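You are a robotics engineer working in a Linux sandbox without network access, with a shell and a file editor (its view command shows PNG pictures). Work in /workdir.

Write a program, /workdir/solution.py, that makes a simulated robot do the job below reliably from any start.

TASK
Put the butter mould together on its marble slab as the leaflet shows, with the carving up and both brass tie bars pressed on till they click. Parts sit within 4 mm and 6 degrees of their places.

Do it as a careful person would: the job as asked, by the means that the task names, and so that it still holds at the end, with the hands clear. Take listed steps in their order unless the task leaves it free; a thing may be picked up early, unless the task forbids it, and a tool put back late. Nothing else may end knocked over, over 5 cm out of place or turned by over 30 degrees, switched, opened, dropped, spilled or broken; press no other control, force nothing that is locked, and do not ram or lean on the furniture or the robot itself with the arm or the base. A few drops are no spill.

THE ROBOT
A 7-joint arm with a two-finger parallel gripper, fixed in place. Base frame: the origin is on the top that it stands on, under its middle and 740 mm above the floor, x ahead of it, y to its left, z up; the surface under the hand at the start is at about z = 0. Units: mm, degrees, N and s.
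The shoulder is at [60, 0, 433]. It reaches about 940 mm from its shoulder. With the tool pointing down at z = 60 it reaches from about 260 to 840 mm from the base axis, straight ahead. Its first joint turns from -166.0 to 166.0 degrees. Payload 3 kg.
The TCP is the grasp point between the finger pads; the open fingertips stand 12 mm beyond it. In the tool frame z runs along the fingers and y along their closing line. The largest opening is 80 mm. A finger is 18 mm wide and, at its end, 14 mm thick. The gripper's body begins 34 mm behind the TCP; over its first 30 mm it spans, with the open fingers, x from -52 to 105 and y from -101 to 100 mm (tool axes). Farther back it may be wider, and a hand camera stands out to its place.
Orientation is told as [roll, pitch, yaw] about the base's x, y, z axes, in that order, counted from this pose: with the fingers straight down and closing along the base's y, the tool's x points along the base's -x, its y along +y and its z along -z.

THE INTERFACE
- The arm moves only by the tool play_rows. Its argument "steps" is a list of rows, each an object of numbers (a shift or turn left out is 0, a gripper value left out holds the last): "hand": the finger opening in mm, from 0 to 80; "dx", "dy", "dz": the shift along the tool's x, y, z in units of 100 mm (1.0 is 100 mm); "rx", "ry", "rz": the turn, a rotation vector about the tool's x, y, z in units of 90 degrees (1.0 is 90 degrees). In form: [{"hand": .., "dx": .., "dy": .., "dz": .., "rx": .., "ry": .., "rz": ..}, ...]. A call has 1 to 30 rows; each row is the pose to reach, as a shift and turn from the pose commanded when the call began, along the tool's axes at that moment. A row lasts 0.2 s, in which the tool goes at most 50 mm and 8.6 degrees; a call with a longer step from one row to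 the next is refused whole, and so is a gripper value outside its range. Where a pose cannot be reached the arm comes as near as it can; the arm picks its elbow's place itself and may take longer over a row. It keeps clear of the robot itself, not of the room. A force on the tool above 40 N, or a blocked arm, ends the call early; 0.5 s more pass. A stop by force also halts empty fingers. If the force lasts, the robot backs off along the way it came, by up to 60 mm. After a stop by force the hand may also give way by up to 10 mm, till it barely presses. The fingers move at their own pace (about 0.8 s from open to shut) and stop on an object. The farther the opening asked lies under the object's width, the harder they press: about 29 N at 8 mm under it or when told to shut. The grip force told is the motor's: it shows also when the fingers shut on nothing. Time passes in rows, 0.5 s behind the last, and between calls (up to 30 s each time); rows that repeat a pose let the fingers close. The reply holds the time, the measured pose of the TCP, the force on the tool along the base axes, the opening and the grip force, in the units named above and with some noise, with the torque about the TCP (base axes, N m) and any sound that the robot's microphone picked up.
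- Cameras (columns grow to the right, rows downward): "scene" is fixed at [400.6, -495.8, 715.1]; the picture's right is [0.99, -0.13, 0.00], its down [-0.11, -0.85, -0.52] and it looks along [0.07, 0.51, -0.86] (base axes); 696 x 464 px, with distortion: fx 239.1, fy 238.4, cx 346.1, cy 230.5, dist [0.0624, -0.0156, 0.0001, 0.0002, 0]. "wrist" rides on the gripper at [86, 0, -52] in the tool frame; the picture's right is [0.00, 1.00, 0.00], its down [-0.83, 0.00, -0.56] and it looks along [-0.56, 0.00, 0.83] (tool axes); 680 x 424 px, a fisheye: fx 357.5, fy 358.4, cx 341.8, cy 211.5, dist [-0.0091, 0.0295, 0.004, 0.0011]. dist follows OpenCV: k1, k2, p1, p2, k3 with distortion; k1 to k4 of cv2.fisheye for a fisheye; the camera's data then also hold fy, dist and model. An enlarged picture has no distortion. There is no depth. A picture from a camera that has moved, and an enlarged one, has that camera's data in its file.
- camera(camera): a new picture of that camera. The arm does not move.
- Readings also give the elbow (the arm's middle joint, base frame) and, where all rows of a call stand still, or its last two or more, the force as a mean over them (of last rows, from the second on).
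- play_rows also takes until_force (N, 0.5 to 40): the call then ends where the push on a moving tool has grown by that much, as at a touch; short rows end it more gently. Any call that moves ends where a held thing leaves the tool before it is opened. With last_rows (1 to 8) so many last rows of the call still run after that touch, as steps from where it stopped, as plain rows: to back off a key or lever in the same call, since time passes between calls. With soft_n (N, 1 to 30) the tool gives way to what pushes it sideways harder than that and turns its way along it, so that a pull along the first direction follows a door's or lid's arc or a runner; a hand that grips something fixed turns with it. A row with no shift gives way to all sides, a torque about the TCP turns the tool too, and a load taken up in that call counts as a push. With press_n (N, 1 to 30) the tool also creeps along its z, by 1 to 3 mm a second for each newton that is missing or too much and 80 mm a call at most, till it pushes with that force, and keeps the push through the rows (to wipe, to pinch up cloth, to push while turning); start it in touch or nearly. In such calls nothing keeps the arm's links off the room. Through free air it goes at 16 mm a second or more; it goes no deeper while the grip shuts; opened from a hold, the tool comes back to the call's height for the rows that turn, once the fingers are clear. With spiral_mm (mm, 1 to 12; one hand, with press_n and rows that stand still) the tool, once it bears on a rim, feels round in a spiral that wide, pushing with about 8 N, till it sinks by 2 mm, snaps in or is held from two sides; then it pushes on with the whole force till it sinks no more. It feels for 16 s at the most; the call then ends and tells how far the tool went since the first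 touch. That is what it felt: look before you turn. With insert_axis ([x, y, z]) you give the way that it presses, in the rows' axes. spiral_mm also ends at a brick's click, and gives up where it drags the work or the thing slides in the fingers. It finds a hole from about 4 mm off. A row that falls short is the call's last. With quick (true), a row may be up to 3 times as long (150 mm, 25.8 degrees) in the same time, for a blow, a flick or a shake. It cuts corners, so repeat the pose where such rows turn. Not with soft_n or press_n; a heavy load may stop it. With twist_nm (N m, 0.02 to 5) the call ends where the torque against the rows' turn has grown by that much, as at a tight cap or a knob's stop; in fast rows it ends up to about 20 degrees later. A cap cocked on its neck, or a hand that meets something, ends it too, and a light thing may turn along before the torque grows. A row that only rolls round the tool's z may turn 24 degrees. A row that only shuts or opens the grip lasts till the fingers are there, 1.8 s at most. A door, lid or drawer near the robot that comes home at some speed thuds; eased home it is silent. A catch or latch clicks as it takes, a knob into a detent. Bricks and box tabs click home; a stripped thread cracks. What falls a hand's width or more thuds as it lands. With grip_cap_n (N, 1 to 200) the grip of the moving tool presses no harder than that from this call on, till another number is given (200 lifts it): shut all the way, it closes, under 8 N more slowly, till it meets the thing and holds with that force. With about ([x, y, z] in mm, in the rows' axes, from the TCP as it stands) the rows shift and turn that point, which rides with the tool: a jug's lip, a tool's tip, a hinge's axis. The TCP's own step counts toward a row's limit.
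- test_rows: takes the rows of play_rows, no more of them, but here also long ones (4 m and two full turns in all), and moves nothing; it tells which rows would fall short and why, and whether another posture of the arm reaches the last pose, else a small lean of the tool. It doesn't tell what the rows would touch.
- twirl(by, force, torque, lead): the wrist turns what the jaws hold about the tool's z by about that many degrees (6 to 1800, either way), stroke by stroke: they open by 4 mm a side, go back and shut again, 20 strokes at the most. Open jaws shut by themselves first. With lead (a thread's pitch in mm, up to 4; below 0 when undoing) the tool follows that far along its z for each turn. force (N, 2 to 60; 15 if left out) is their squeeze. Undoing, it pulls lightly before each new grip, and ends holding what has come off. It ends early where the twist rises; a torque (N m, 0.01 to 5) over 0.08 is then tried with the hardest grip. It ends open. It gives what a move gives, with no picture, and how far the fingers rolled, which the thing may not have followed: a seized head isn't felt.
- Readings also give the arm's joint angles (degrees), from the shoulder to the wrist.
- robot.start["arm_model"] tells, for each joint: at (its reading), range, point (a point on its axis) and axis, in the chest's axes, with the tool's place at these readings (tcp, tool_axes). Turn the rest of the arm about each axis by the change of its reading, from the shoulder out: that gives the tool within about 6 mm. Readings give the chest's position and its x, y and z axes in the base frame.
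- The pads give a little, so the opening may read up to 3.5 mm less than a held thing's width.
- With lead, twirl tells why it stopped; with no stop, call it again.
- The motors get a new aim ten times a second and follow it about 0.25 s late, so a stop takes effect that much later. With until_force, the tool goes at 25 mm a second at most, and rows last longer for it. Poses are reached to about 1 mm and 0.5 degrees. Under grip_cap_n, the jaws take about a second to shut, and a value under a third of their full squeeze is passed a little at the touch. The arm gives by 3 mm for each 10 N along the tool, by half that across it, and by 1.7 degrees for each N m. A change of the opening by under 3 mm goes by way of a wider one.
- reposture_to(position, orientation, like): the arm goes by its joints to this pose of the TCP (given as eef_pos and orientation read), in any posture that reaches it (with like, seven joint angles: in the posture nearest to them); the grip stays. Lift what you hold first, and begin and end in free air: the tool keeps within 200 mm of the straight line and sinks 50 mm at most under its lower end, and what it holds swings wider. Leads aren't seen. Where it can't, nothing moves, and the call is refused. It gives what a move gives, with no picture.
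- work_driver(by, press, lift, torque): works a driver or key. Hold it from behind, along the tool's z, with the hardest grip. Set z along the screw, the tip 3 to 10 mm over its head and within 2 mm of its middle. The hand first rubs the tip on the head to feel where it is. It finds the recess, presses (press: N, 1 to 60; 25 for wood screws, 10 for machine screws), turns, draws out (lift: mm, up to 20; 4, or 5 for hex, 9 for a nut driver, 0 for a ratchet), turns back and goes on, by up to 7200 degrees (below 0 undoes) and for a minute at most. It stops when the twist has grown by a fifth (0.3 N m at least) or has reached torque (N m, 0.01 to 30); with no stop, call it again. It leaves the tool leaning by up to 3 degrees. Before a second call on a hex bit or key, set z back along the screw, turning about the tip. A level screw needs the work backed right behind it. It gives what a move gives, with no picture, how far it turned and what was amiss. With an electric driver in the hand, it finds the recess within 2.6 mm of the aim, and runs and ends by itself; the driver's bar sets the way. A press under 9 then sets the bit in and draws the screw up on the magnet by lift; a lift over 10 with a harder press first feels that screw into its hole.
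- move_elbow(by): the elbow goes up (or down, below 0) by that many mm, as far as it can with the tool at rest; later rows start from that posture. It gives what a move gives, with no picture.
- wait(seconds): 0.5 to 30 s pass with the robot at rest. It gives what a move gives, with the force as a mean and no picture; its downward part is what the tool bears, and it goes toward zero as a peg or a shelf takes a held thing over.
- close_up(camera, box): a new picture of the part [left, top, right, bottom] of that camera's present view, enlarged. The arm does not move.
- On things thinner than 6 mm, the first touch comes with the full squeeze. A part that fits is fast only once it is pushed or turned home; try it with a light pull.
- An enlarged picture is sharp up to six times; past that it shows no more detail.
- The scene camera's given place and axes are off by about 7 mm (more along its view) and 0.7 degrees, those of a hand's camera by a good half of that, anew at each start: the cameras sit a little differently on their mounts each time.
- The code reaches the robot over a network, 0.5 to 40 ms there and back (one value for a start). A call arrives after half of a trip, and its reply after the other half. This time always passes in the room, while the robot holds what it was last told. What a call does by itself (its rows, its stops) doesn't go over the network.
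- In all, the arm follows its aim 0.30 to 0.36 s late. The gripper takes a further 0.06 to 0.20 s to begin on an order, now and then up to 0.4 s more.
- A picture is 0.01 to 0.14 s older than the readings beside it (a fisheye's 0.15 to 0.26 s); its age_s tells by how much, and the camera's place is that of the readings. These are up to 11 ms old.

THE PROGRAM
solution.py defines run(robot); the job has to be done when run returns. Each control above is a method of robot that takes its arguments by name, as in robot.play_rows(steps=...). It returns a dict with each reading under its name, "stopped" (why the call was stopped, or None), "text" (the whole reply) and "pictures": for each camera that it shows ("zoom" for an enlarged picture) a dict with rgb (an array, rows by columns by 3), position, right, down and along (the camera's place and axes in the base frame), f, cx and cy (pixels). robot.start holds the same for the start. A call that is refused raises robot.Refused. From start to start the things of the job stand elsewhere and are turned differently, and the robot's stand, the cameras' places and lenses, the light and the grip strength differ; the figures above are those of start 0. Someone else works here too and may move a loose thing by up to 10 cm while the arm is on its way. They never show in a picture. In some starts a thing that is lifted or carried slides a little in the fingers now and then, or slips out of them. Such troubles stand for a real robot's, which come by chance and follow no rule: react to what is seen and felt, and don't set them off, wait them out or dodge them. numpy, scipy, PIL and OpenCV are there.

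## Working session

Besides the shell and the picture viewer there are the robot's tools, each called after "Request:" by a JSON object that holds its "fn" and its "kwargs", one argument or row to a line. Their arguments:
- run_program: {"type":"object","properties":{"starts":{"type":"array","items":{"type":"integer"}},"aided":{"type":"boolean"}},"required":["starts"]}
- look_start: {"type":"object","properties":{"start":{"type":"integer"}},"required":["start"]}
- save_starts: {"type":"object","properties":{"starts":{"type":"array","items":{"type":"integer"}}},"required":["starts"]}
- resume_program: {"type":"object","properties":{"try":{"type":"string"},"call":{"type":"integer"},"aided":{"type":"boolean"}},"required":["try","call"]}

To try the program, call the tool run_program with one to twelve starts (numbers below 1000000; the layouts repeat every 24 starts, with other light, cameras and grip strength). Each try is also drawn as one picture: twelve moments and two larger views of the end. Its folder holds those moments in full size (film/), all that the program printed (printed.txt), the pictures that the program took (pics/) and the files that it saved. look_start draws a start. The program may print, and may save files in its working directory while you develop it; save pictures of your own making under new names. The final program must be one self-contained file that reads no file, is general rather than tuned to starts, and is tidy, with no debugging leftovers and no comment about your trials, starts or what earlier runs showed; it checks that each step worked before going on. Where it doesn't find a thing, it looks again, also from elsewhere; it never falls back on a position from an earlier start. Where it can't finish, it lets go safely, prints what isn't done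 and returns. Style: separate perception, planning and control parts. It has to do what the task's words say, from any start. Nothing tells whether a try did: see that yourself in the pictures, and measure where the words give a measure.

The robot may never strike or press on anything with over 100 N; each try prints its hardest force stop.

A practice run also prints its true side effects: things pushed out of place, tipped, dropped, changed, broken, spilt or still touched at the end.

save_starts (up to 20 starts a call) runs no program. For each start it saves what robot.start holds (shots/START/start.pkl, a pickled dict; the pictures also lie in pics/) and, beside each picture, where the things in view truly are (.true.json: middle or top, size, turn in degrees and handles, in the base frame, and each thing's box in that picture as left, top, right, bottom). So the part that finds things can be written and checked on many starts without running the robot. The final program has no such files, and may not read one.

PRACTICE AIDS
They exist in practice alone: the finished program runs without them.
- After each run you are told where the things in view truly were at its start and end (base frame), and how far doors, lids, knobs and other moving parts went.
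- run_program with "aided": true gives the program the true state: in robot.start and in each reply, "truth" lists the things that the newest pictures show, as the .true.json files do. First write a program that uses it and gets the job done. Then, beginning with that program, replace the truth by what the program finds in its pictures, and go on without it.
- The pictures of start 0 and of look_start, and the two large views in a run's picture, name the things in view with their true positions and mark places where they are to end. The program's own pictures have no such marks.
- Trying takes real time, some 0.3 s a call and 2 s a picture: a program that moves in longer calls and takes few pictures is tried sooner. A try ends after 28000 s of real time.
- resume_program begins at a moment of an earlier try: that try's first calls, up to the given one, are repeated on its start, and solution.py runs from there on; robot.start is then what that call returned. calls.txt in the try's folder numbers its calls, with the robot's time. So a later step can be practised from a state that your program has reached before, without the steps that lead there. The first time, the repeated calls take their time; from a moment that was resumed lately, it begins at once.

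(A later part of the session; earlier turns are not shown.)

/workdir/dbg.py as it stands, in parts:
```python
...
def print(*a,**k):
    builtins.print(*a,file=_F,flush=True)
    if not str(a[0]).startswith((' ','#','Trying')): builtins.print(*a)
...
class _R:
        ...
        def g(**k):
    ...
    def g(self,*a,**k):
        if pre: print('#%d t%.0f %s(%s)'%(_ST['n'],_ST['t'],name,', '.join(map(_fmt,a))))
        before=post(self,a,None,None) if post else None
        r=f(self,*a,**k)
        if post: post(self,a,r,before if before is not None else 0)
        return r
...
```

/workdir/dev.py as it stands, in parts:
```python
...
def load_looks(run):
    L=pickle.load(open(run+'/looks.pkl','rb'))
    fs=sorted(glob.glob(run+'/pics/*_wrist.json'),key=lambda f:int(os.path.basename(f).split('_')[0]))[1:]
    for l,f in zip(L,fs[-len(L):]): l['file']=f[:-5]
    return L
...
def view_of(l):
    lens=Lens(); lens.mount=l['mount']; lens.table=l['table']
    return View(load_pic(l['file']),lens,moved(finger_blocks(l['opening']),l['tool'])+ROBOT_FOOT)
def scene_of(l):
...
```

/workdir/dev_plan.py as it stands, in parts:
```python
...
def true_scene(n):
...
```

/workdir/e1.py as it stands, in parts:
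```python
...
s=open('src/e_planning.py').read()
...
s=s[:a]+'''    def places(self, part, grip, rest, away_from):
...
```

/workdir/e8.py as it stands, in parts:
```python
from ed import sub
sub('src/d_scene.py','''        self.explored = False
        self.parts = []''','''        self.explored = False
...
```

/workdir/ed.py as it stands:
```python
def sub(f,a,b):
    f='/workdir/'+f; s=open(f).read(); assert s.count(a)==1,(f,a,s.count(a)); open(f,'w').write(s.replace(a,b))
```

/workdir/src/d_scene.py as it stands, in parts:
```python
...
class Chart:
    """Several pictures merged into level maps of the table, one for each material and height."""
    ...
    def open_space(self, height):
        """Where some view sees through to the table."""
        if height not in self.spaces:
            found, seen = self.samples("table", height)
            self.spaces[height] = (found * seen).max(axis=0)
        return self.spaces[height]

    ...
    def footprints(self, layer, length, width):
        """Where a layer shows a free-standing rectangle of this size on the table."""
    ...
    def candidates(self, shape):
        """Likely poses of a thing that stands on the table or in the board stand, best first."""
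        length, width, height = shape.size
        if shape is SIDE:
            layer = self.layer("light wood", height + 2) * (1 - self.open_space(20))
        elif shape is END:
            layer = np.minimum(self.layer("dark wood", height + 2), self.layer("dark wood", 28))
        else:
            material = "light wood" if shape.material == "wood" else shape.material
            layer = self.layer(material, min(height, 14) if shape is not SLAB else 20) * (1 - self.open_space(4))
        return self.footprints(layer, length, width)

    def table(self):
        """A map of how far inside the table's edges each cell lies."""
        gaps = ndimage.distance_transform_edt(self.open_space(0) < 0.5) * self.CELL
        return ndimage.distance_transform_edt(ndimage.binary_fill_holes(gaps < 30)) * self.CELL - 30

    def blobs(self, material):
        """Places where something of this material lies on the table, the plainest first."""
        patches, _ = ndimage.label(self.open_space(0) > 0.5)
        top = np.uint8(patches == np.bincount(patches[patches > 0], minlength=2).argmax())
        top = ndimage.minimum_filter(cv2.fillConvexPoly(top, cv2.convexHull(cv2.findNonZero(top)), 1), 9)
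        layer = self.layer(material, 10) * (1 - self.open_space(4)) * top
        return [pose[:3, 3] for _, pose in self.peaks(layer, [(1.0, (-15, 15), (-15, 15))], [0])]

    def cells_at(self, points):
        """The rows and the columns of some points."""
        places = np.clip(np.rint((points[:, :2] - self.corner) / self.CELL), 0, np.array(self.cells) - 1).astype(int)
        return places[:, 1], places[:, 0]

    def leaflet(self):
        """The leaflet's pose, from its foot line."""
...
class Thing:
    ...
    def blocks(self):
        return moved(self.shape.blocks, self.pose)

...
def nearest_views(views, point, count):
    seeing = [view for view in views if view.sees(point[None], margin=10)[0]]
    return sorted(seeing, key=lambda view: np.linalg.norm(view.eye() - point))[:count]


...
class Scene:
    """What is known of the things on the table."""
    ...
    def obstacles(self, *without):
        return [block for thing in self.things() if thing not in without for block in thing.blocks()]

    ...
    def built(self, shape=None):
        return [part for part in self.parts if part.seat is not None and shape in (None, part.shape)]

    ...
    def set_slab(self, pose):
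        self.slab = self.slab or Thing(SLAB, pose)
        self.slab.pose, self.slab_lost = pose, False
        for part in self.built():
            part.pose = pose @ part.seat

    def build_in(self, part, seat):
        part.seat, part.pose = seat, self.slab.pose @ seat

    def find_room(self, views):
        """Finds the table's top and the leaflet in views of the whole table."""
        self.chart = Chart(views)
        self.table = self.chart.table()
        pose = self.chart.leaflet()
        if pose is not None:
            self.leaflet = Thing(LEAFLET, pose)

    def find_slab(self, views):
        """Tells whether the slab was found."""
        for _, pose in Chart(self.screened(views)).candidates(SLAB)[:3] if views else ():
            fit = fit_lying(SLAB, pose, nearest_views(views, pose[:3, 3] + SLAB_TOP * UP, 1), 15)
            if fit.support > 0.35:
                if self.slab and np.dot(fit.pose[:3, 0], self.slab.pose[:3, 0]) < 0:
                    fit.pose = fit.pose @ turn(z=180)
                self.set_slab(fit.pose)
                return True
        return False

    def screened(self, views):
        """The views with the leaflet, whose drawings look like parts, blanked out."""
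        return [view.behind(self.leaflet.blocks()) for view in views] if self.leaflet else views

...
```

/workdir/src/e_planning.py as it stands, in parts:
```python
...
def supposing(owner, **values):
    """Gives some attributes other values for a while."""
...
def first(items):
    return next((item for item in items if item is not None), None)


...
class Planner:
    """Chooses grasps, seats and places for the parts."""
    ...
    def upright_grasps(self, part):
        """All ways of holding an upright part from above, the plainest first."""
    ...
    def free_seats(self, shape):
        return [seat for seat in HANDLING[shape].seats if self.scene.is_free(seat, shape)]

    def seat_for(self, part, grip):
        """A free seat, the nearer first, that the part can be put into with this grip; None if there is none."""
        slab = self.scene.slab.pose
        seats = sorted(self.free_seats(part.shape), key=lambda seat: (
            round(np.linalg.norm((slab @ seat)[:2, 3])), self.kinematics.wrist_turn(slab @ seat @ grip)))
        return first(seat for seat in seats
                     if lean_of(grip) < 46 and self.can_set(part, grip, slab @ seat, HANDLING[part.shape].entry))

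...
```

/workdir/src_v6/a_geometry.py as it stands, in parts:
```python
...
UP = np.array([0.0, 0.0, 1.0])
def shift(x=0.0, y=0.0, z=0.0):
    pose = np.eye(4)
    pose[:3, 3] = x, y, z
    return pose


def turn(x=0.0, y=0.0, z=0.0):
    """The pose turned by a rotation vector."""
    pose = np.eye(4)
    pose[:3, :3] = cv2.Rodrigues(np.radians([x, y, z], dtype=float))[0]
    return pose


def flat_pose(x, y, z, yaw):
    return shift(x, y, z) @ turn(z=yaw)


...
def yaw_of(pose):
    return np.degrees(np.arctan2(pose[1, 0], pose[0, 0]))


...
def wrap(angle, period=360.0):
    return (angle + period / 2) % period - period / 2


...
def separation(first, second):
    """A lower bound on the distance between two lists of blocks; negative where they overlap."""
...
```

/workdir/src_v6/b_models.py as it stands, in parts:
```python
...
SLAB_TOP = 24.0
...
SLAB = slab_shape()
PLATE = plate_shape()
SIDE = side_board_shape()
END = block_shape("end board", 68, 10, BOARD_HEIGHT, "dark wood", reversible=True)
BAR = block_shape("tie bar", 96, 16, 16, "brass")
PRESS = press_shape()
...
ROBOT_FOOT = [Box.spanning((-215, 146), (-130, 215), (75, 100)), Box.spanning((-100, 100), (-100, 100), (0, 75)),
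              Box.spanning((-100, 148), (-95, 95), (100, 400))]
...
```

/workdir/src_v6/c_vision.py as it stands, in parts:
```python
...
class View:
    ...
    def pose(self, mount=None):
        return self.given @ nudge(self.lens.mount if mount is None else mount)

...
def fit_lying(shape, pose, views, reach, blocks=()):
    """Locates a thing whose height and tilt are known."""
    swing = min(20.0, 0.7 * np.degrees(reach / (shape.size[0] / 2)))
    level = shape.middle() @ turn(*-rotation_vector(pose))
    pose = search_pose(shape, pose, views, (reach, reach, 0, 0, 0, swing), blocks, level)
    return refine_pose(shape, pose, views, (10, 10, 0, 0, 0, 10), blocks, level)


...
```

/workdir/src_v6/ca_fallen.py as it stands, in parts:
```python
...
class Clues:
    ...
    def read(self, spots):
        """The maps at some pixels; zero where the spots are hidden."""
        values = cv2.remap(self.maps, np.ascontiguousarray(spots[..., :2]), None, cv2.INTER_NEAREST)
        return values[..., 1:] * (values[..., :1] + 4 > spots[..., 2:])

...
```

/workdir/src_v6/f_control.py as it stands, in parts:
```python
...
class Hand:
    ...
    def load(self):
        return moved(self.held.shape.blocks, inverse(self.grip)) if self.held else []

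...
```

View /workdir/v/a.png

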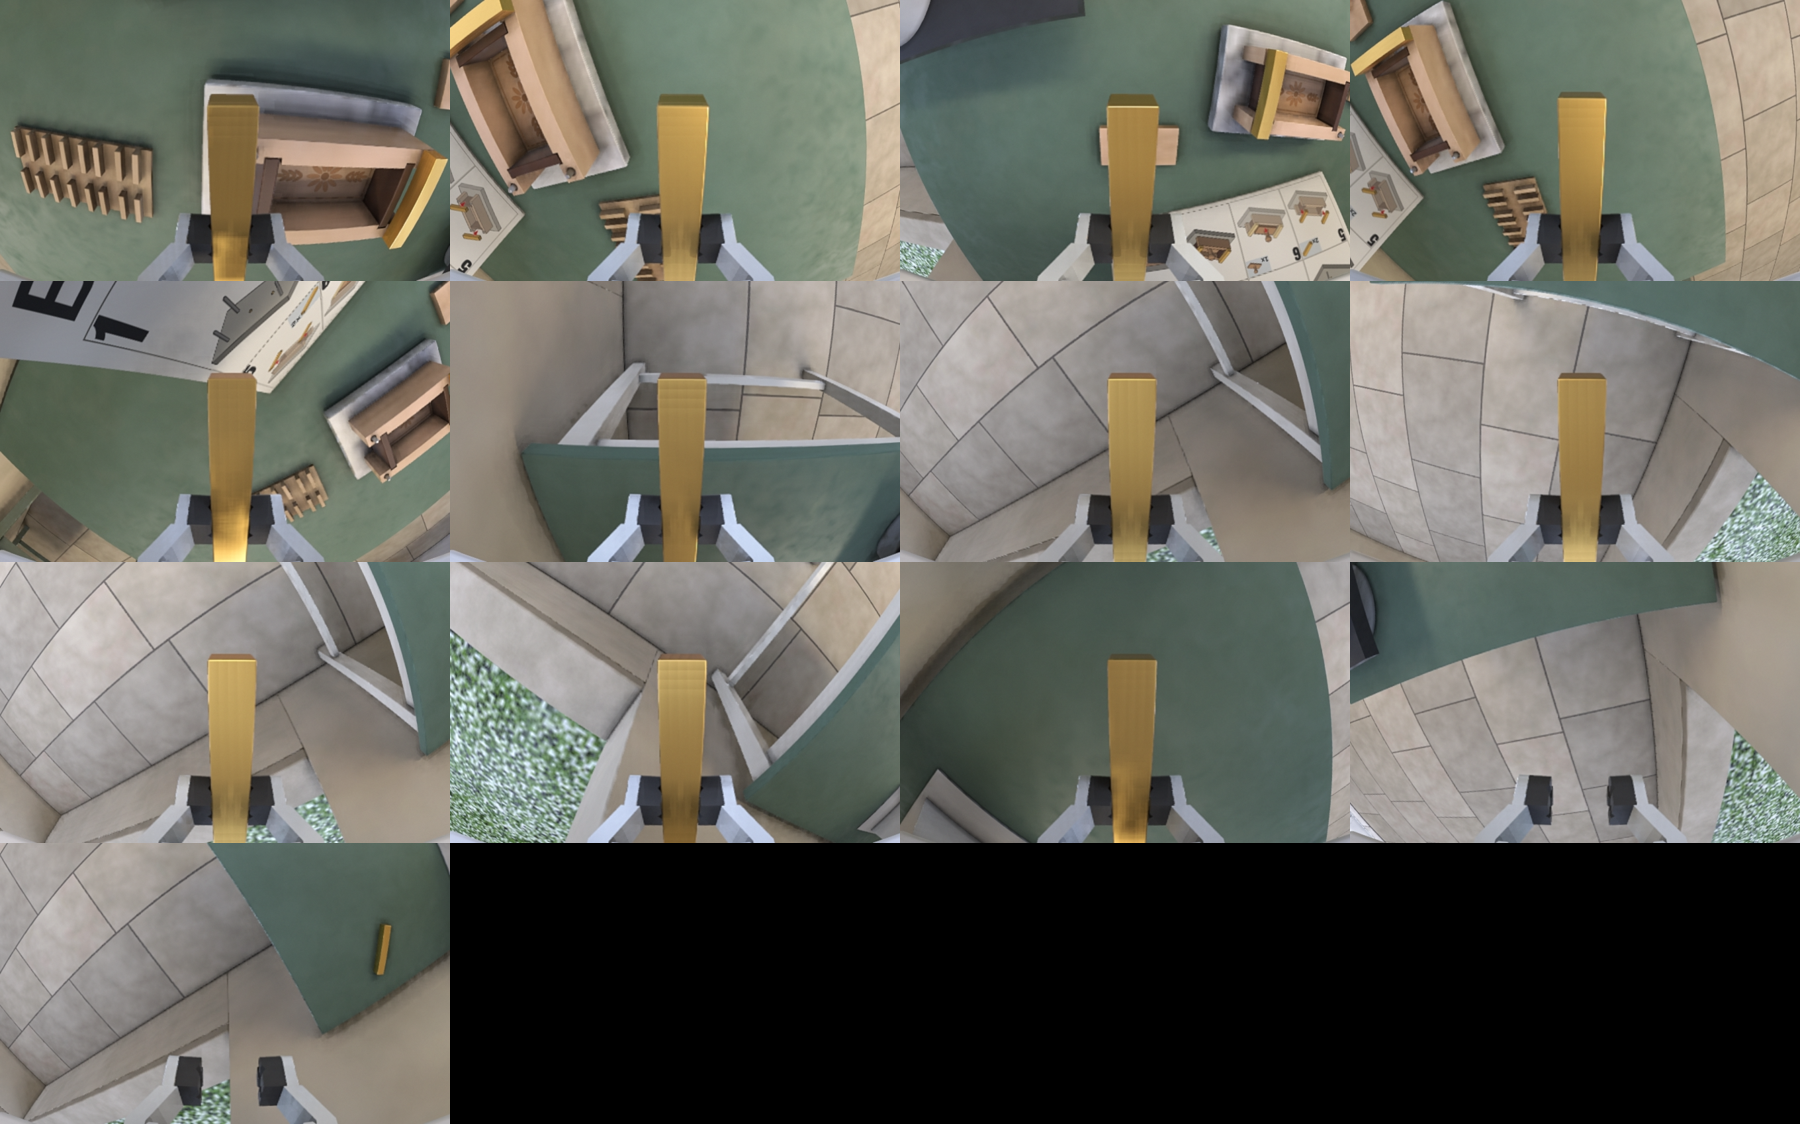

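```bash
cd /workdir; export OMP_NUM_THREADS=1 OPENBLAS_NUM_THREADS=1; cat > t22.py <<'E'
from dev import *
for r in sorted(glob.glob('runs/0*_start*')):
    if not os.path.exists(r+'/looks.pkl'): continue
    try: L=pickle.load(open(r+'/looks.pkl','rb'))
    except Exception as e: continue
    S=[(l['n'],[t[1] for t in l['things'] if 'slab' in t[0]],l) for l in L if 'things' in l]
    S=[(n,s[0],l) for n,s,l in S if s]
    if len(S)<8: continue
    a,b=S[5][1],S[-1][1]
    if np.linalg.norm((a-b)[:2,3])>12:
        try:
            sc,_=scene_of(S[-1][2]); sc0,_=scene_of(S[5][2])
            print(r,a[:2,3],b[:2,3],'d %.0f yaw %.0f'%(np.linalg.norm((a-b)[:2,3]),wrap(yaw_of(b)-yaw_of(a))),'leaflet sep %.0f -> %.0f'%(separation(sc0.slab.blocks(),sc0.leaflet.blocks()),separation(sc.slab.blocks(),sc.leaflet.blocks())),'stand %.0f'%separation(sc.slab.blocks(),sc.stand.blocks()))
        except Exception as e: print(r,e)
E
python t22.py; grep -n "def fit_lying" -A22 src/c_vision.py; grep -n "def search_pose" -A40 src/c_vision.py; cat dev_plan.py; cat src/b_models.py
```

```text
runs/028_start51 [406.67 248.25] [395.46 222.87] d 28 yaw -2 leaflet sep 119 -> 142 stand 16
runs/030_start64 [412.8  291.16] [485.83 279.43] d 74 yaw 1 leaflet sep 172 -> 117 stand 12
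runs/037_start142 [462.19 104.01] [453.    53.77] d 51 yaw -0 leaflet sep 114 -> 75 stand 50
runs/038_start49 [249.3  251.58] [181.13 186.39] d 94 yaw 2 leaflet sep 59 -> 117 stand 89
runs/038_start71 [240.01 475.47] [ 499.03 -272.38] d 791 yaw -83 leaflet sep 84 -> 135 stand 841
283:def fit_lying(shape, pose, views, reach, blocks=()):
284-    """Locates a thing whose height and tilt are known."""
285-    swing = min(20.0, 0.7 * np.degrees(reach / (shape.size[0] / 2)))
286-    level = shape.middle() @ turn(*-rotation_vector(pose))
287-    pose = search_pose(shape, pose, views, (reach, reach, 0, 0, 0, swing), blocks, level)
288-    return refine_pose(shape, pose, views, (10, 10, 0, 0, 0, 10), blocks, level)
289-
290-
291-def calibrate_mount(slab_pose, views, blocks=()):
292-    """Finds the slab's pose, and the camera's mounting error, from views of the slab from several sides."""
293-    lens = views[0].lens
294-    stiffness = np.diag(1 / np.array([20, 20, 10, 4, 4, 8, 0.5, 0.5, 0.5]) ** 2)
295-    planar = [0, 1, 5]
296-
297-    def displacement(probe, step):
298-        twist = np.zeros(6)
299-        twist[planar] = step[:3]
300-        return probe.displacement(slab_pose @ nudge(twist), lens.mount + step[3:])
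301-
302-    for tolerance in (2.0, 1.0, 0.6, 0.5, 0.5):
303-        normal, pull = stiffness.copy(), -stiffness @ np.r_[0, 0, 0, lens.mount]
304-        weights = []
305-        for view in views:
239:def search_pose(shape, pose, views, ranges, blocks=(), pivot=np.eye(4)):
240-    """The pose, within `ranges` (three shifts and three turns about `pivot`), whose edges get the most votes."""
241-    ranges = np.array(ranges, float)
242-    travel = ranges * levers(shape)
243-    probes = make_probes(views, shape, pose, np.linalg.norm(travel[:3]) + travel[3:].max(), blocks)
244-    if not probes:
245-        return pose
246-    step = max(0.8, (np.prod(2 * travel[travel > 0]) / 6000) ** (1 / np.count_nonzero(travel)))
247-    axes = [np.linspace(-r, r, 2 * int(np.ceil(t / step)) + 1) for r, t in zip(ranges, travel)]
248-    trials = np.stack(np.meshgrid(*axes), axis=-1).reshape(-1, 6).astype(np.float32)
249-    rates = [slopes(lambda twist: probe.displacement(nudged(pose, twist, pivot)), 6)[1] for probe in probes]
250-    weights = rarity([(rate / np.outer(probe.scale, levers(shape)))[:, travel > 0]
251-                      for probe, rate in zip(probes, rates)])
252-    votes = sum(probe.votes(trials, np.float32(rate), weight, 0.6 * step)
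253-                for probe, rate, weight in zip(probes, rates, weights))
254-    votes = votes * (1 - 0.03 * np.linalg.norm(trials / np.maximum(ranges, 1e-6), axis=1))
255-    return nudged(pose, trials[votes.argmax()], pivot)
256-
257-
258-def refine_pose(shape, pose, views, freedom, blocks=(), pivot=np.eye(4)):
259-    """Pulls the model's edges onto the pictures' edges; `freedom` is the expected error of each coordinate."""
260-    probes = make_probes(views, shape, pose, 4.0, blocks)
261-    if not probes:
262-        return Fit(pose)
263-    stiffness = np.diag(1 / np.maximum(np.array(freedom, float), 1e-3) ** 2)
264-    total = np.zeros(6)
265-    for tolerance in (1.5, 1.0, 0.7, 0.5, 0.4, 0.4):
266-        normal, pull, weights, rates = stiffness.copy(), -stiffness @ total, [], []
267-        for probe in probes:
268-            value, slope = slopes(lambda twist: probe.displacement(nudged(pose, twist, pivot)), 6)
269-            found, weight = probe.match(value, tolerance)
270-            weights.append(weight)
271-            rates.append(slope[:, :3] / probe.scale[:, None])
272-            weight = weight * np.where(probe.outline, 1.0, 0.5) / (1.0 + (0.7 * probe.scale) ** 2)
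273-            normal += slope.T @ (slope * weight[:, None])
274-            pull += slope.T @ (weight * (found - value))
275-        twist = np.linalg.solve(normal, pull)
276-        pose, total = nudged(pose, twist, pivot), total + twist
277-    doubt = np.sqrt(np.diag(np.linalg.inv(normal))) * levers(shape)
278-    weights = np.concatenate(weights)
279-    merit = np.average(weights, weights=np.concatenate(rarity(rates)))
from dev import *
import json
def true_scene(n):
    th=layout(n)
    for f in glob.glob('runs/0*_start%d/survey.pkl'%n): th+= [t for w in pickle.load(open(f,'rb'))[0] for t in w['truth']]
    sc=Scene(); seen=[]; sc.table_margin=lambda p:100
    for t in th:
        if any(u['name']==t['name'] and np.linalg.norm(np.subtract(u['centre'],t['centre']))<10 for u in seen): continue
        seen.append(t); T=true_pose(t)
        if 'slab' in t['name']: sc.set_slab(T)
        elif 'leaflet' in t['name']: sc.leaflet=Thing(LEAFLET,T@shift(y=-97))
        elif 'stand' in t['name']: sc.stand=Thing(STAND,T)
        else: sc.parts.append(Thing(SH[t['name']],T))
    return sc

def plan_layout(n,K):
    sc=true_scene(n); P=Planner(K,sc); out=[]; t0=time.time()
    def reach(pose,opening,part=None,load=()):
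        C=P.clearance(opening,part,load=load); l=C.way_out(pose); return l
    for shape in (PLATE,SIDE,SIDE,END,END,BAR,BAR,PRESS):
        if not sc.loose(shape): out.append('--'); continue
        note=''; g=None
        for k in range(6):
            gs=[g for g in map(P.grasp_to_advance,sc.loose(shape)) if g]
            if gs: g=min(gs,key=lambda g:g.awkwardness); break
            m,part=P.next_move(sc.loose(shape)) or (None,None)
            if m is None: break
            away=None if m.part is part else part.middle()
            if isinstance(m,Slide):
                note+='[%s %d lean %d at %s%s]'%('drag' if m.on_top else 'push',np.linalg.norm(m.step),np.degrees(np.arccos(-m.touch[2,2])),transform(m.touch,(0,0,12))[:2].round(),'' if reach(shift(z=40)@part.pose@m.touch,0) else '!!landing'); part.pose=shift(*m.step)@part.pose
            else:
                pl=P.parking(m.part,m.grip,away); note+='[park %s %s]'%(m.part.shape.name,None if pl is None else pl[:2,3].round())
                if pl is None: break
                m.part.pose=m.part.shape.righted(pl)
        if not g: out.append('!!FAIL '+shape.name+note); part=sc.loose(shape)[0]; part.seat=[s for s in HANDLING[shape].seats if sc.is_free(s,shape)][0]; sc.set_slab(sc.slab.pose); continue
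        seat=P.seat_for(g.part,g.grip); H=HANDLING[shape]
        load=moved(shape.blocks,inverse(g.grip))
        l1=reach(g.hover(),g.opening()); l2=reach(shift(z=HOVER)@g.pick(),g.width(),g.part,load)
        l3=reach(shift(z=H.entry+GATE)@sc.slab.pose@seat@g.grip,g.width(),g.part,load)
        if any(l is None for l in(l1,l2,l3)): note+='!!landing%s'%[l is not None for l in(l1,l2,l3)]
        elif P.clearance(g.width(),g.part,load=load).route(l2[-1],l3[-1]) is None: note+='!!route'
        pitch=np.degrees(np.arcsin(g.grip[0,2])); roll=gap(g.grip,g.closing)[1]
        out.append(note+('ok' if g.awkwardness<4 else '%s(o%d h%d p%d r%d%s)'%(shape.name[:4],round(g.grip[0,3]),g.grip[2,3],round(pitch),round(roll),'S' if roll>1 and g.part.pose[2,3]>3 else '')))
        g.part.seat=seat; sc.set_slab(sc.slab.pose)
    return '%d %s %.0fs '%(n,'' if sc.leaflet else 'noleaf',time.time()-t0)+' '.join(out)
K=Kinematics(pickle.load(open('shots/9/start.pkl','rb')))
def _f(n): return plan_layout(n,K)
if __name__=='__main__':
    from multiprocessing import Pool
    with Pool(2) as p:
        for r in p.imap(_f,list(map(int,sys.argv[1:])) if sys.argv[1:] else range(24)): print(r,flush=True)


# ======================================================================================
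# Models.  A part's frame has its origin in the middle of its underside, x along its length.
# ======================================================================================

SLAB_TOP = 24.0
PLATE_HEIGHT = 16.0
BOARD_HEIGHT = 52.0
STAND_FLOOR = 6.0
POST_X, POST_Y, POST_TOP = 75.0, 39.0, 85.0
GROOVE_X = 60.0
KNOB_HEIGHT, KNOB_RADIUS = 62.0, 16.8
EDGE_SPACING = 2.0


@dataclass(eq=False)
class Shape:
    """A thing's size, colour and solid blocks, and the lines that pictures are matched against.

    Each entry of `edges` is a point, the edge's direction and the normals of its two faces.
    Each entry of `rods` is a point on the axis of an upright round rod, and the rod's radius.
    """
    name: str
    size: tuple
    material: str
    blocks: list
    rounding: float = 0.3
    edges: np.ndarray = field(default_factory=lambda: np.zeros((0, 4, 3)))
    rods: np.ndarray = field(default_factory=lambda: np.zeros((0, 4)))
    knob: tuple = None                              # the height, radius and half height of an ellipsoid on the z axis
    members: list = field(default_factory=list)     # other shapes that are fixed to it, each with its pose
    reversible: bool = False                        # whether it is the same upside down

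    def middle(self):
        return shift(z=self.size[2] / 2)

    def turned(self, pose, heading):
        """The pose after a turn about the shape's own middle."""
        return pose @ self.middle() @ heading @ inverse(self.middle())

    def righted(self, pose):
        return self.turned(pose, turn(y=180)) if self.reversible and pose[2, 2] < 0 else pose

    def resting(self, heading):
        """The pose, with this heading, at which it touches the table and has its middle over the origin."""
        pose = heading @ inverse(self.middle())
        return shift(z=-lowest(moved(self.blocks, pose))) @ pose

    def add_edge(self, start, end, face, other_face):
        start, end = np.array(start, float), np.array(end, float)
        count = max(1, int(np.linalg.norm(end - start) / EDGE_SPACING))
        points = start + np.outer((np.arange(count) + 0.5) / count, end - start)
        self.edges = np.r_[self.edges, [[point, unit(end - start), face, other_face] for point in points]]

    def add_prism(self, outline, low, high):
        """The edges of an upright prism over a counter-clockwise outline."""
        corners = np.array([(x, y, 0.0) for x, y in outline])
        normals = np.cross(unit(np.roll(corners, -1, axis=0) - corners), UP)
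        for i, corner in enumerate(corners):
            following = corners[(i + 1) % len(corners)]
            inset = unit(following - corner) * 0.5
            self.add_edge(corner + inset + high * UP, following - inset + high * UP, UP, normals[i])
            self.add_edge(corner + inset + low * UP, following - inset + low * UP, -UP, normals[i])
            if np.cross(normals[i - 1], normals[i])[2] > 0:
                self.add_edge(corner + (low + 1) * UP, corner + (high - 1) * UP, normals[i - 1], normals[i])

    def add_drawing(self, outline, height):
        """Lines on a level face."""
        corners = np.array([(x, y, height) for x, y in outline], float)
        for corner, following in zip(corners, np.roll(corners, -1, axis=0)):
            self.add_edge(corner, following, UP, UP)

    def add_rod(self, x, y, radius, low, high):
        self.rods = np.r_[self.rods, [(x, y, z, radius) for z in np.arange(low, high, EDGE_SPACING)]]


def rectangle(length, width):
    return [(x * length / 2, y * width / 2) for x, y in ((-1, -1), (1, -1), (1, 1), (-1, 1))]


def block_shape(name, length, width, height, material, outline=None, **options):
    block = Box.spanning((-length / 2, length / 2), (-width / 2, width / 2), (0, height))
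    shape = Shape(name, (length, width, height), material, [block], **options)
    shape.add_prism(outline or rectangle(length, width), 0, height)
    return shape


def slab_shape():
    shape = block_shape("marble slab", 220, 140, SLAB_TOP, "marble", rounding=1.5)
    for x, y in rectangle(2 * POST_X, 2 * POST_Y):
        shape.blocks.append(Box.spanning((x - 3, x + 3), (y - 3, y + 3), (SLAB_TOP, POST_TOP)))
        shape.add_rod(x, y, 3.0, POST_TOP - 40, POST_TOP - 4)
    return shape


def plate_shape():
    """A carved line runs round the top."""
    shape = block_shape("carved plate", 108, 58, PLATE_HEIGHT, "wood")
    shape.add_drawing(rectangle(99.8, 49.4), PLATE_HEIGHT)
    shape.add_drawing(rectangle(97.0, 46.6), PLATE_HEIGHT)
    return shape


def side_board_shape():
    """The grooves are in the +y face; the holes for the posts are countersunk."""
    inner, outer = GROOVE_X - 5.8, GROOVE_X + 5.8
    half = [(85, -9), (85, 9), (outer, 9), (outer, 4), (inner, 4), (inner, 9)]
    outline = half + [(-x, y) for x, y in half[::-1]]
    shape = block_shape("side board", 170, 18, BOARD_HEIGHT, "wood", outline, reversible=True)
    lands = ((-85, -outer), (-inner, inner), (outer, 85))
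    shape.blocks = [Box.spanning(xs, ys, (0, BOARD_HEIGHT))
                    for xs, ys in [((-85, 85), (-9, 4))] + [(land, (-9, 9)) for land in lands]]
    angles = np.radians(np.arange(0, 360, 30))
    for x in (-POST_X, POST_X):
        shape.add_drawing(zip(x + 4.9 * np.cos(angles), 4.9 * np.sin(angles)), BOARD_HEIGHT)
    return shape


def press_shape():
    shape = block_shape("butter press", 108, 57.4, 11.8, "wood", rounding=0.8)
    shape.blocks += [Box.spanning((-r, r), (-r, r), zs) for r, zs in ((9, (10, 50)), (15, (50, 74)))]
    shape.knob = (KNOB_HEIGHT, KNOB_RADIUS, 13.0)
    return shape


def stand_shape():
    """A floor with rows of ribs, between which the boards stand."""
    shape = Shape("board stand", (190, 90, 18), "any wood", [Box.spanning((-95, 95), (-45, 45), (0, 18))])
    shape.add_prism(rectangle(190, 90), 0, STAND_FLOOR)
    for x, y in itertools.product((-85, -59, -33, -7, 19, 37, 63, 81), (-27.5, 27.5)):
        shape.add_prism(np.add(rectangle(6, 35), (x, y)), STAND_FLOOR, 18)
    return shape


SLAB = slab_shape()
PLATE = plate_shape()
SIDE = side_board_shape()
END = block_shape("end board", 68, 10, BOARD_HEIGHT, "dark wood", reversible=True)
BAR = block_shape("tie bar", 96, 16, 16, "brass")
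PRESS = press_shape()
STAND = stand_shape()

# Where along the stand a board may stand in a slot, whichever way round the stand is.
SLOTS = {SIDE: (-72, -20, 20, 72), END: (-72, -28, 28, 72)}

# The turns that leave a part's outline as it is, but tell in its grooves, its carving or its holes.
LOOKALIKES = {SIDE: [turn(), turn(z=180)], END: [turn()], PRESS: [turn()], PLATE: [turn(), turn(x=180)],
              BAR: [turn(x=roll) for roll in (0, 90, 180, 270)]}

# A part that has fallen over is brought upright again, if need be by way of standing on its end.
UPRIGHT, ON_END, LYING = range(3)
HEADINGS = (turn(), turn(y=180), turn(y=90), turn(y=-90), turn(x=90), turn(x=-90))


def attitude(shape, pose):
    if shape.righted(pose)[2, 2] > 0.75:
        return UPRIGHT
    return ON_END if abs(pose[2, 0]) > 0.75 and shape is not PRESS else LYING


def rests(shape):
    """The ways in which a part can be set on the table, the most upright first."""
    return sorted(map(shape.resting, HEADINGS[:1] if shape.knob else HEADINGS), key=lambda pose: attitude(shape, pose))


RESTS = {shape: rests(shape) for shape in LOOKALIKES}

# The leaflet's frame has its origin in the middle of its foot line; it leans back toward +y, where the wall is.
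LEAFLET = Shape("leaflet", (420, 190, 265), "paper",
                [Box.spanning((-210, 210), (0, 100), (0, 306)).moved(turn(x=-30)),
                 Box.spanning((-210, 210), (130, 200), (0, 265)),
                 Box.spanning((-1500, 1500), (212, 600), (0, 360))])

# The hand is given in the tool frame, the robot's foot in the base frame.
FINGERTIP = 12.0
WIDEST = 80.0
CAMERA = shift(86, 0, -52) @ turn(y=-34.1) @ turn(z=90)
HAND_BODY = [Box.spanning((-24, 24), (-101, 101), (-60, -34)), Box.spanning((-32, 32), (-101, 101), (-100, -60)),
             Box.spanning((-52, -30), (-18, 18), (-102, -56)), Box.spanning((72, 106), (-14, 14), (-80, -42)),
             Box.spanning((30, 90), (-10, 10), (-102, -66)), Box.spanning((-46, 46), (-104, 104), (-150, -100))]
ROBOT_FOOT = [Box.spanning((-215, 146), (-130, 215), (75, 100)), Box.spanning((-100, 100), (-100, 100), (0, 75)),
              Box.spanning((-100, 148), (-95, 95), (100, 400))]
MAST = Box.spanning((-205, -110), (110, 200), (100, 1200))
OVER_SLAB = Box.spanning((-105, 105), (-65, 65), (SLAB_TOP, 200))
TABLE = Box.spanning((-2000, 2000), (-2000, 2000), (-100, 0))


def finger_blocks(opening):
    layers = ((14, FINGERTIP, -12), (20, -12, -22), (26, -22, -34))
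    return [Box.spanning((-9, 9), (side * opening / 2, side * (opening / 2 + thickness)), (low, high))
            for side in (-1, 1) for thickness, low, high in layers]
```

```bash
cd /workdir; export OMP_NUM_THREADS=1 OPENBLAS_NUM_THREADS=1; cat > t23.py <<'E'
from dev_plan import *
def feas(sc):
    P=Planner(K,sc); bad=[]
    parts=sc.parts; sc.parts=[]
    for shape in (PLATE,SIDE,SIDE,END,END,BAR,BAR,PRESS):
        p=Thing(shape,flat_pose(500,0,0,0)); sc.parts.append(p)
        with supposing(p,pose=flat_pose(500,0,0,0)):
            gs=[g for g in P.upright_grasps(p)]
        seat=first(P.seat_for(p,g.grip) for g in gs[:120])
        if seat is None: bad.append(shape.name); seat=P.free_seats(shape)[0]
        sc.build_in(p,seat)
    sc.parts=parts
    return bad
def f(n):
    r=np.random.default_rng(n); sc=true_scene(n); s0=sc.slab.pose.copy(); out=[]; k=0;tries=0
    while k<10 and tries<200:
        tries+=1
        a=r.uniform(0,2*np.pi); d=r.uniform(25,100)
        sc.set_slab(shift(d*np.cos(a),d*np.sin(a))@s0)
        if separation(sc.slab.blocks(),sc.obstacles(sc.slab)+ROBOT_FOOT[1:2])<8: continue
        k+=1; b=feas(sc)
        if b: out.append('(%.0f,%.0f) d%.0f R%.0f foot%.0f leaf%.0f %s'%(*sc.slab.pose[:2,3],d,np.linalg.norm(sc.slab.pose[:2,3]),separation(sc.slab.blocks(),ROBOT_FOOT),separation(sc.slab.blocks(),sc.leaflet.blocks()) if sc.leaflet else -1,[x[:5] for x in b]))
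    return '%d %s R%.0f %d/%d '%(n,s0[:2,3].round(),np.linalg.norm(s0[:2,3]),len(out),k)+'; '.join(out)
from multiprocessing import Pool
with Pool(2) as p:
    for r in p.imap(f,range(24)): print(r,flush=True)
E
timeout 570 python t23.py
```

```text
0 [324. 112.] R343 0/10 
1 [250. 252.] R355 10/10 (154,245) d96 R289 foot-10 leaf148 ['carve', 'end b', 'tie b']; (224,244) d27 R331 foot13 leaf79 ['end b']; (152,261) d99 R302 foot-10 leaf153 ['end b', 'tie b']; (206,240) d46 R316 foot10 leaf97 ['end b', 'tie b']; (216,249) d34 R330 foot18 leaf87 ['end b', 'tie b']; (191,194) d83 R272 foot-10 leaf104 ['carve', 'end b', 'tie b']; (221,260) d30 R341 foot29 leaf84 ['end b', 'tie b']; (213,227) d45 R312 foot-3 leaf87 ['end b', 'tie b']; (169,246) d81 R299 foot-10 leaf134 ['carve', 'end b', 'tie b']; (227,238) d27 R329 foot7 leaf75 ['end b']
2 [242. 528.] R581 0/10 
3 [407. 249.] R477 0/10 
4 [347.  88.] R358 2/10 (305,55) d53 R310 foot52 leaf101 ['side ']; (271,124) d84 R298 foot51 leaf177 ['side ']
5 [417. 114.] R432 0/10 
6 [347. -46.] R350 0/10 
7 [410. 144.] R435 0/10 
8 [230. 491.] R542 0/10 
9 [407. 115.] R423 0/10 
10 [224. 322.] R392 0/10 
11 [490. 190.] R526 0/10 
12 [349.  98.] R362 0/10 
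13 [493. 222.] R541 0/10 
14 [ 416. -126.] R435 0/10 
15 [576. 201.] R610 0/10 
16 [412. 293.] R506 0/10 
17 [314. 356.] R475 0/10 
18 [ 522. -239.] R574 0/10 
19 [419.  53.] R422 0/10 
20 [310.  43.] R313 1/10 (240,57) d71 R247 foot9 leaf156 ['side ', 'end b']
21 [202. 417.] R463 0/10 
22 [461. 103.] R472 0/10 
23 [240. 477.] R534 0/10 
```

```bash
cd /workdir; export OMP_NUM_THREADS=1 OPENBLAS_NUM_THREADS=1; grep -n "def likeness" -B3 -A40 src/c_vision.py; cat > e11.py <<'E'
from ed import sub
sub('src/d_scene.py','''        elif shape is END:
            layer = np.minimum(self.layer("dark wood", height + 2), self.layer("dark wood", 28))
        else:
            material = "light wood" if shape.material == "wood" else shape.material
            layer = self.layer(material, min(height, 14) if shape is not SLAB else 20) * (1 - self.open_space(4))
        return self.footprints(layer, length, width)
''','''        elif shape is END:
            layer = np.minimum(self.layer("dark wood", height + 2), self.layer("dark wood", 28))
        elif shape.material == "marble":
            materials = ["marble"] + ["any wood"] * bool(shape.members)
            layer = sum(self.layer(material, 20) for material in materials).clip(0, 1) * (1 - self.open_space(4))
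        else:
            material = "light wood" if shape.material == "wood" else shape.material
            layer = self.layer(material, min(height, 14)) * (1 - self.open_space(4))
        return self.footprints(layer, length, width)
''')
sub('src/d_scene.py','''    def blobs(self, material):
        """Places where something of this material lies on the table, the plainest first."""
        patches, _ = ndimage.label(self.open_space(0) > 0.5)
        top = np.uint8(patches == np.bincount(patches[patches > 0], minlength=2).argmax())
        top = ndimage.minimum_filter(cv2.fillConvexPoly(top, cv2.convexHull(cv2.findNonZero(top)), 1), 9)
        layer = self.layer(material, 10) * (1 - self.open_space(4)) * top
''','''    def outline(self):
        """A mask of the table's top, with all that stands on it."""
        patches, _ = ndimage.label(self.open_space(0) > 0.5)
        top = np.uint8(patches == np.bincount(patches[patches > 0], minlength=2).argmax())
        return ndimage.minimum_filter(cv2.fillConvexPoly(top, cv2.convexHull(cv2.findNonZero(top)), 1), 9)

    def blobs(self, material):
        """Places where something of this material lies on the table, the plainest first."""
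        layer = self.layer(material, 10) * (1 - self.open_space(4)) * self.outline()
''')
sub('src/d_scene.py','''        """Tells whether the slab was found."""
        for _, pose in Chart(self.screened(views)).candidates(SLAB)[:3] if views else ():
            fit = fit_lying(SLAB, pose, nearest_views(views, pose[:3, 3] + SLAB_TOP * UP, 1), 15)
            if fit.support > 0.35:
                if self.slab and np.dot(fit.pose[:3, 0], self.slab.pose[:3, 0]) < 0:
                    fit.pose = fit.pose @ turn(z=180)
                self.set_slab(fit.pose)
                return True
        return False
''','''        """Tells whether the slab, with what is built on it, was found somewhere on the table."""
        mould, top, best = self.mould(), self.chart.outline(), None
        poses = [pose for _, pose in Chart(self.screened(views)).candidates(mould)] if views else []
        for pose in [pose for pose in poses if top[self.chart.cells_at(pose[None, :3, 3])][0]][:3]:
            if self.slab and np.dot(pose[:3, 0], self.slab.pose[:3, 0]) < 0:
                pose = pose @ turn(z=180)
            fit = fit_lying(mould, pose, nearest_views(views, pose[:3, 3] + SLAB_TOP * UP, 1), 15)
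            if fit.support > (best.support + 0.1 if best else 0.35):
                best = fit
        if best:
            self.set_slab(best.pose)
        return best is not None
''')
E
python e11.py; grep -n "class Fit" -A12 src/c_vision.py; cat > t24.py <<'E'
from dev import *
import re,sys
def job(r):
    L=load_looks(r); out=[]
    log=open(r+'/log.txt').read()
    ns=[(int(m.group(1)),m.group(2)) for m in re.finditer(r'^#(\d+) t\d+ (\w+)\(',log,re.M)]
    chart=Chart([view_of(x) for x in L[:10]])
    true=[t[1] for t in L[16]['things'] if 'slab' in t[0]][0]
    for i,(n,name) in enumerate(ns[:-1]):
        if name=='find_mould' or (name=='survey' and n<700):
            ls=[l for l in L if n<l['n']<=ns[i+1][0]]
            if not ls: continue
            sc,_=scene_of(ls[0]); sc.chart=chart
            if sc.leaflet is None: sc.find_room(chart.views)
            old=sc.slab.pose.copy() if sc.slab else true
            if sc.slab: 
                if np.linalg.norm((old-true)[:2,3])>150: sc.set_slab(true@shift(50,50))
            t=time.time(); ok=sc.find_slab([view_of(l) for l in ls])
            out.append('%s#%d b%d off%.0f:%s'%(name[:4],n,len(sc.built()),np.linalg.norm((old-true)[:2,3]),'%.0f/%.0f'%(np.linalg.norm((sc.slab.pose-true)[:2,3]),wrap(yaw_of(sc.slab.pose)-yaw_of(true),180)) if ok else 'NO'))
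    return r[5:]+' '+' | '.join(out)
from multiprocessing import Pool
with Pool(2) as p:
    for r in p.imap(job,sorted(glob.glob('runs/038_*'))): print(r,flush=True)
E
timeout 560 python t24.py
```

```text
75-    return np.clip((value - low) / (high - low), 0, 1)
76-
77-
78:def likeness(material, colours, lens):
79-    """How much (0 to 1) the colours look like a material, judged against the green of the table."""
80-    red, light, blue = np.moveaxis(np.log(colours + 4) - lens.table.astype(np.float32), -1, 0)
81-    red, blue = red - light, blue - light
82-    glare = ramp(np.maximum(colours[..., 0], colours[..., 1]), 235, 250)
83-    if material == "table":
84-        return ramp(red, 0.11, 0.06) * ramp(blue, -0.2, -0.12) * (1 - glare)
85-    if material == "marble":
86-        return ramp(red, 0.04, 0.1) * ramp(red, 0.28, 0.22) * ramp(blue, 0.0, 0.06)
87-    if material == "paper":
88-        return ramp(red, 0.07, 0.11) * ramp(red, 0.28, 0.22) * ramp(blue, -0.08, -0.02) * ramp(light, -0.1, 0.2)
89-    if material == "brass":
90-        return ramp(red, 0.0, 0.1) * ramp(blue, -0.16, -0.26)
91-    if material == "dark wood":
92-        return ramp(red, 0.18, 0.26) * ramp(red + 2 * blue, 0.05, 0.35) * ramp(light, 0.25, -0.05)
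93-    wood = np.maximum(ramp(red, 0.18, 0.26), glare * ramp(blue, 0.12, 0.05)) * ramp(blue, -0.3, -0.2)
94-    return wood * ramp(light, -0.1, 0.2) if material == "light wood" else wood
95-
96-
97-class EdgeProbe:
98-    """How strongly a picture changes along a line across each visible edge point of a part."""
99-
100-    STEP = 0.5
101-
102-    def __init__(self, view, shape, pose, reach, blocks=()):
103-        self.view = view
104-        eye = transform(inverse(pose), view.eye())
105-        lines = [self._edges(shape, eye, view.focal[0]), self._rods(shape, eye)]
106-        lines += [self._knob(*shape.knob, eye)] if shape.knob else []
107-        points, along, across, outline = (np.concatenate(part) for part in zip(*lines))
108-        keep = view.sees(transform(pose, points), blocks)
109-        self.points, self.outline = points[keep], outline[keep]
110-        self.count = len(self.points)
111-        if not self.count:
112-            return
113-
114-        self.pixels = view.project(transform(pose, self.points))
115-        tangent = unit(view.project(transform(pose, self.points + along[keep])) - self.pixels)
116-        outward = view.project(transform(pose, self.points + across[keep])) - self.pixels
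117-        self.normals = tangent[:, ::-1] * (-1, 1)
118-        self.scale = (self.normals * outward).sum(axis=1)
209:class Fit:
210-    pose: np.ndarray
211-    support: float = 0.0        # share of the visible edge points that found an edge in the pictures
212-    count: int = 0              # visible edge points
213-    doubt: float = np.inf       # how far the part's corners could be off, given the edges that were found
214-    merit: float = 0.0          # like `support`, but with the rare edges counting more
215-
216-
217-def make_probes(views, shape, pose, reach, blocks):
218-    members, probes = [(shape, np.eye(4))] + shape.members, []
219-    for index, (member, seat) in enumerate(members):
220-        others = [block for other, place in members[:index] + members[index + 1:]
221-                  for block in moved(other.blocks, pose @ place)]
038_start49 surv#1 b0 off0:3/-0
038_start52 surv#1 b0 off0:3/-0 | find#92 b0 off79:1/0 | find#101 b0 off79:1/-0 | find#259 b2 off42:2/0 | find#316 b3 off33:2/-0
038_start54 surv#1 b0 off0:5/-0 | find#88 b0 off73:0/0 | find#148 b1 off52:1/-0
038_start58 surv#1 b0 off0:2/0 | find#171 b0 off76:2/0 | find#180 b0 off76:0/0 | find#475 b5 off56:1/0 | find#599 b6 off37:3/0
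038_start62 surv#1 b0 off0:11/-0 | find#137 b0 off100:1/-0 | find#320 b5 off63:2/0
038_start64 surv#1 b0 off0:3/0 | find#87 b0 off79:1/0 | find#182 b2 off94:0/-0 | find#232 b3 off71:2/0 | find#282 b4 off41:2/-0
038_start65 surv#1 b0 off0:3/0 | find#81 b0 off87:1/-0 | find#163 b1 off19:1/-0 | find#246 b3 off54:1/-0 | find#255 b3 off54:1/-0 | surv#266 b3 off54:2/0 | find#582 b5 off94:1/-0
038_start67 surv#1 b0 off0:6/-0 | find#153 b0 off18:1/-0 | find#414 b6 off29:1/-0
038_start70 surv#1 b0 off0:4/-0 | find#85 b0 off73:0/-0 | find#138 b1 off70:1/-0 | find#188 b2 off76:1/-0 | find#393 b7 off49:0/-0 | find#414 b7 off49:1/0
038_start71 surv#1 b0 off0:2/-1 | find#132 b0 off85:1/0 | find#290 b3 off93:2/0 | find#414 b5 off70:1/-0 | find#480 b6 off40:2/-0 | find#497 b6 off777:NO | find#520 b6 off777:NO | surv#537 b6 off777:2/-0 | find#599 b6 off777:NO | find#619 b6 off777:NO | surv#632 b6 off777:2/-0 | find#721 b6 off791:NO | find#745 b6 off791:NO | find#817 b6 off791:NO | find#839 b6 off791:NO | find#911 b6 off791:NO | find#933 b6 off791:NO | find#1030 b6 off791:NO | find#1057 b6 off791:NO | find#1136 b6 off791:NO
```

```bash
cd /workdir; export OMP_NUM_THREADS=1 OPENBLAS_NUM_THREADS=1; cat > t25.py <<'E'
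from dev import *
import re,sys
def job(r):
    try:
        L=load_looks(r)
        log=open(r+'/log.txt').read()
        ns=[(int(m.group(1)),m.group(2)) for m in re.finditer(r'^#(\d+) t\d+ (\w+)\(',log,re.M)]
        if ns[1][1]!='survey' or ns[2][1]!='calibrate': return None
        ls=[l for l in L if l['n']<=ns[2][0]]
        true=[t[1] for t in L[len(ls)+5]['things'] if 'slab' in t[0]][0]
        vs=[view_of(dict(l,table=L[len(ls)+1]['table'])) for l in ls]
    except Exception as e: return None
    sc=Scene(); sc.find_room(vs); ok=sc.find_slab(vs)
    d=ndimage.distance_transform_edt(sc.chart.outline())[sc.chart.cells_at(true[None,:3,3])][0]*3
    return int(r.split('start')[1])%24,r[5:],('%.0f/%.0f'%(np.linalg.norm((sc.slab.pose-true)[:2,3]),wrap(yaw_of(sc.slab.pose)-yaw_of(true),180)) if ok else 'NO'),int(d)
from multiprocessing import Pool
runs={}
for r in sorted(glob.glob('runs/0[23]*_start*')):
    if os.path.exists(r+'/looks.pkl'): runs[r.split('start')[1]]=r
with Pool(2) as p:
    R=sorted(filter(None,p.map(job,list(runs.values()))))
print(len(R),' '.join('%d:%s(%d)'%(a,c,d) for a,b,c,d in R))
E
timeout 560 python t25.py
```

```text
52 0:3/0(254) 0:2/-0(254) 1:6/-0(351) 1:11/-0(366) 1:3/-0(357) 2:4/0(354) 3:6/1(372) 4:2/0(288) 4:3/-0(288) 5:3/0(324) 5:3/0(320) 6:5/-0(214) 7:7/0(293) 7:5/-0(290) 8:4/-0(348) 8:5/0(336) 9:2/-0(318) 10:3/-0(327) 10:4/0(336) 10:2/-0(330) 11:5/-0(369) 11:4/0(366) 11:3/-1(371) 11:5/-1(375) 12:2/0(284) 12:7/-0(276) 13:5/0(296) 13:7/0(307) 14:6/0(348) 14:8/0(339) 14:11/-0(339) 15:3/-0(375) 15:1/-0(371) 16:3/-0(237) 16:3/0(243) 17:2/0(410) 17:4/-0(411) 17:3/0(408) 18:3/-0(360) 18:3/0(360) 19:7/-1(366) 19:6/-0(364) 20:5/-1(296) 20:3/-0(296) 20:7/0(299) 21:1/-0(309) 21:1/-0(315) 22:4/0(357) 22:5/0(359) 22:4/-0(356) 23:3/0(348) 23:2/-1(351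)
```

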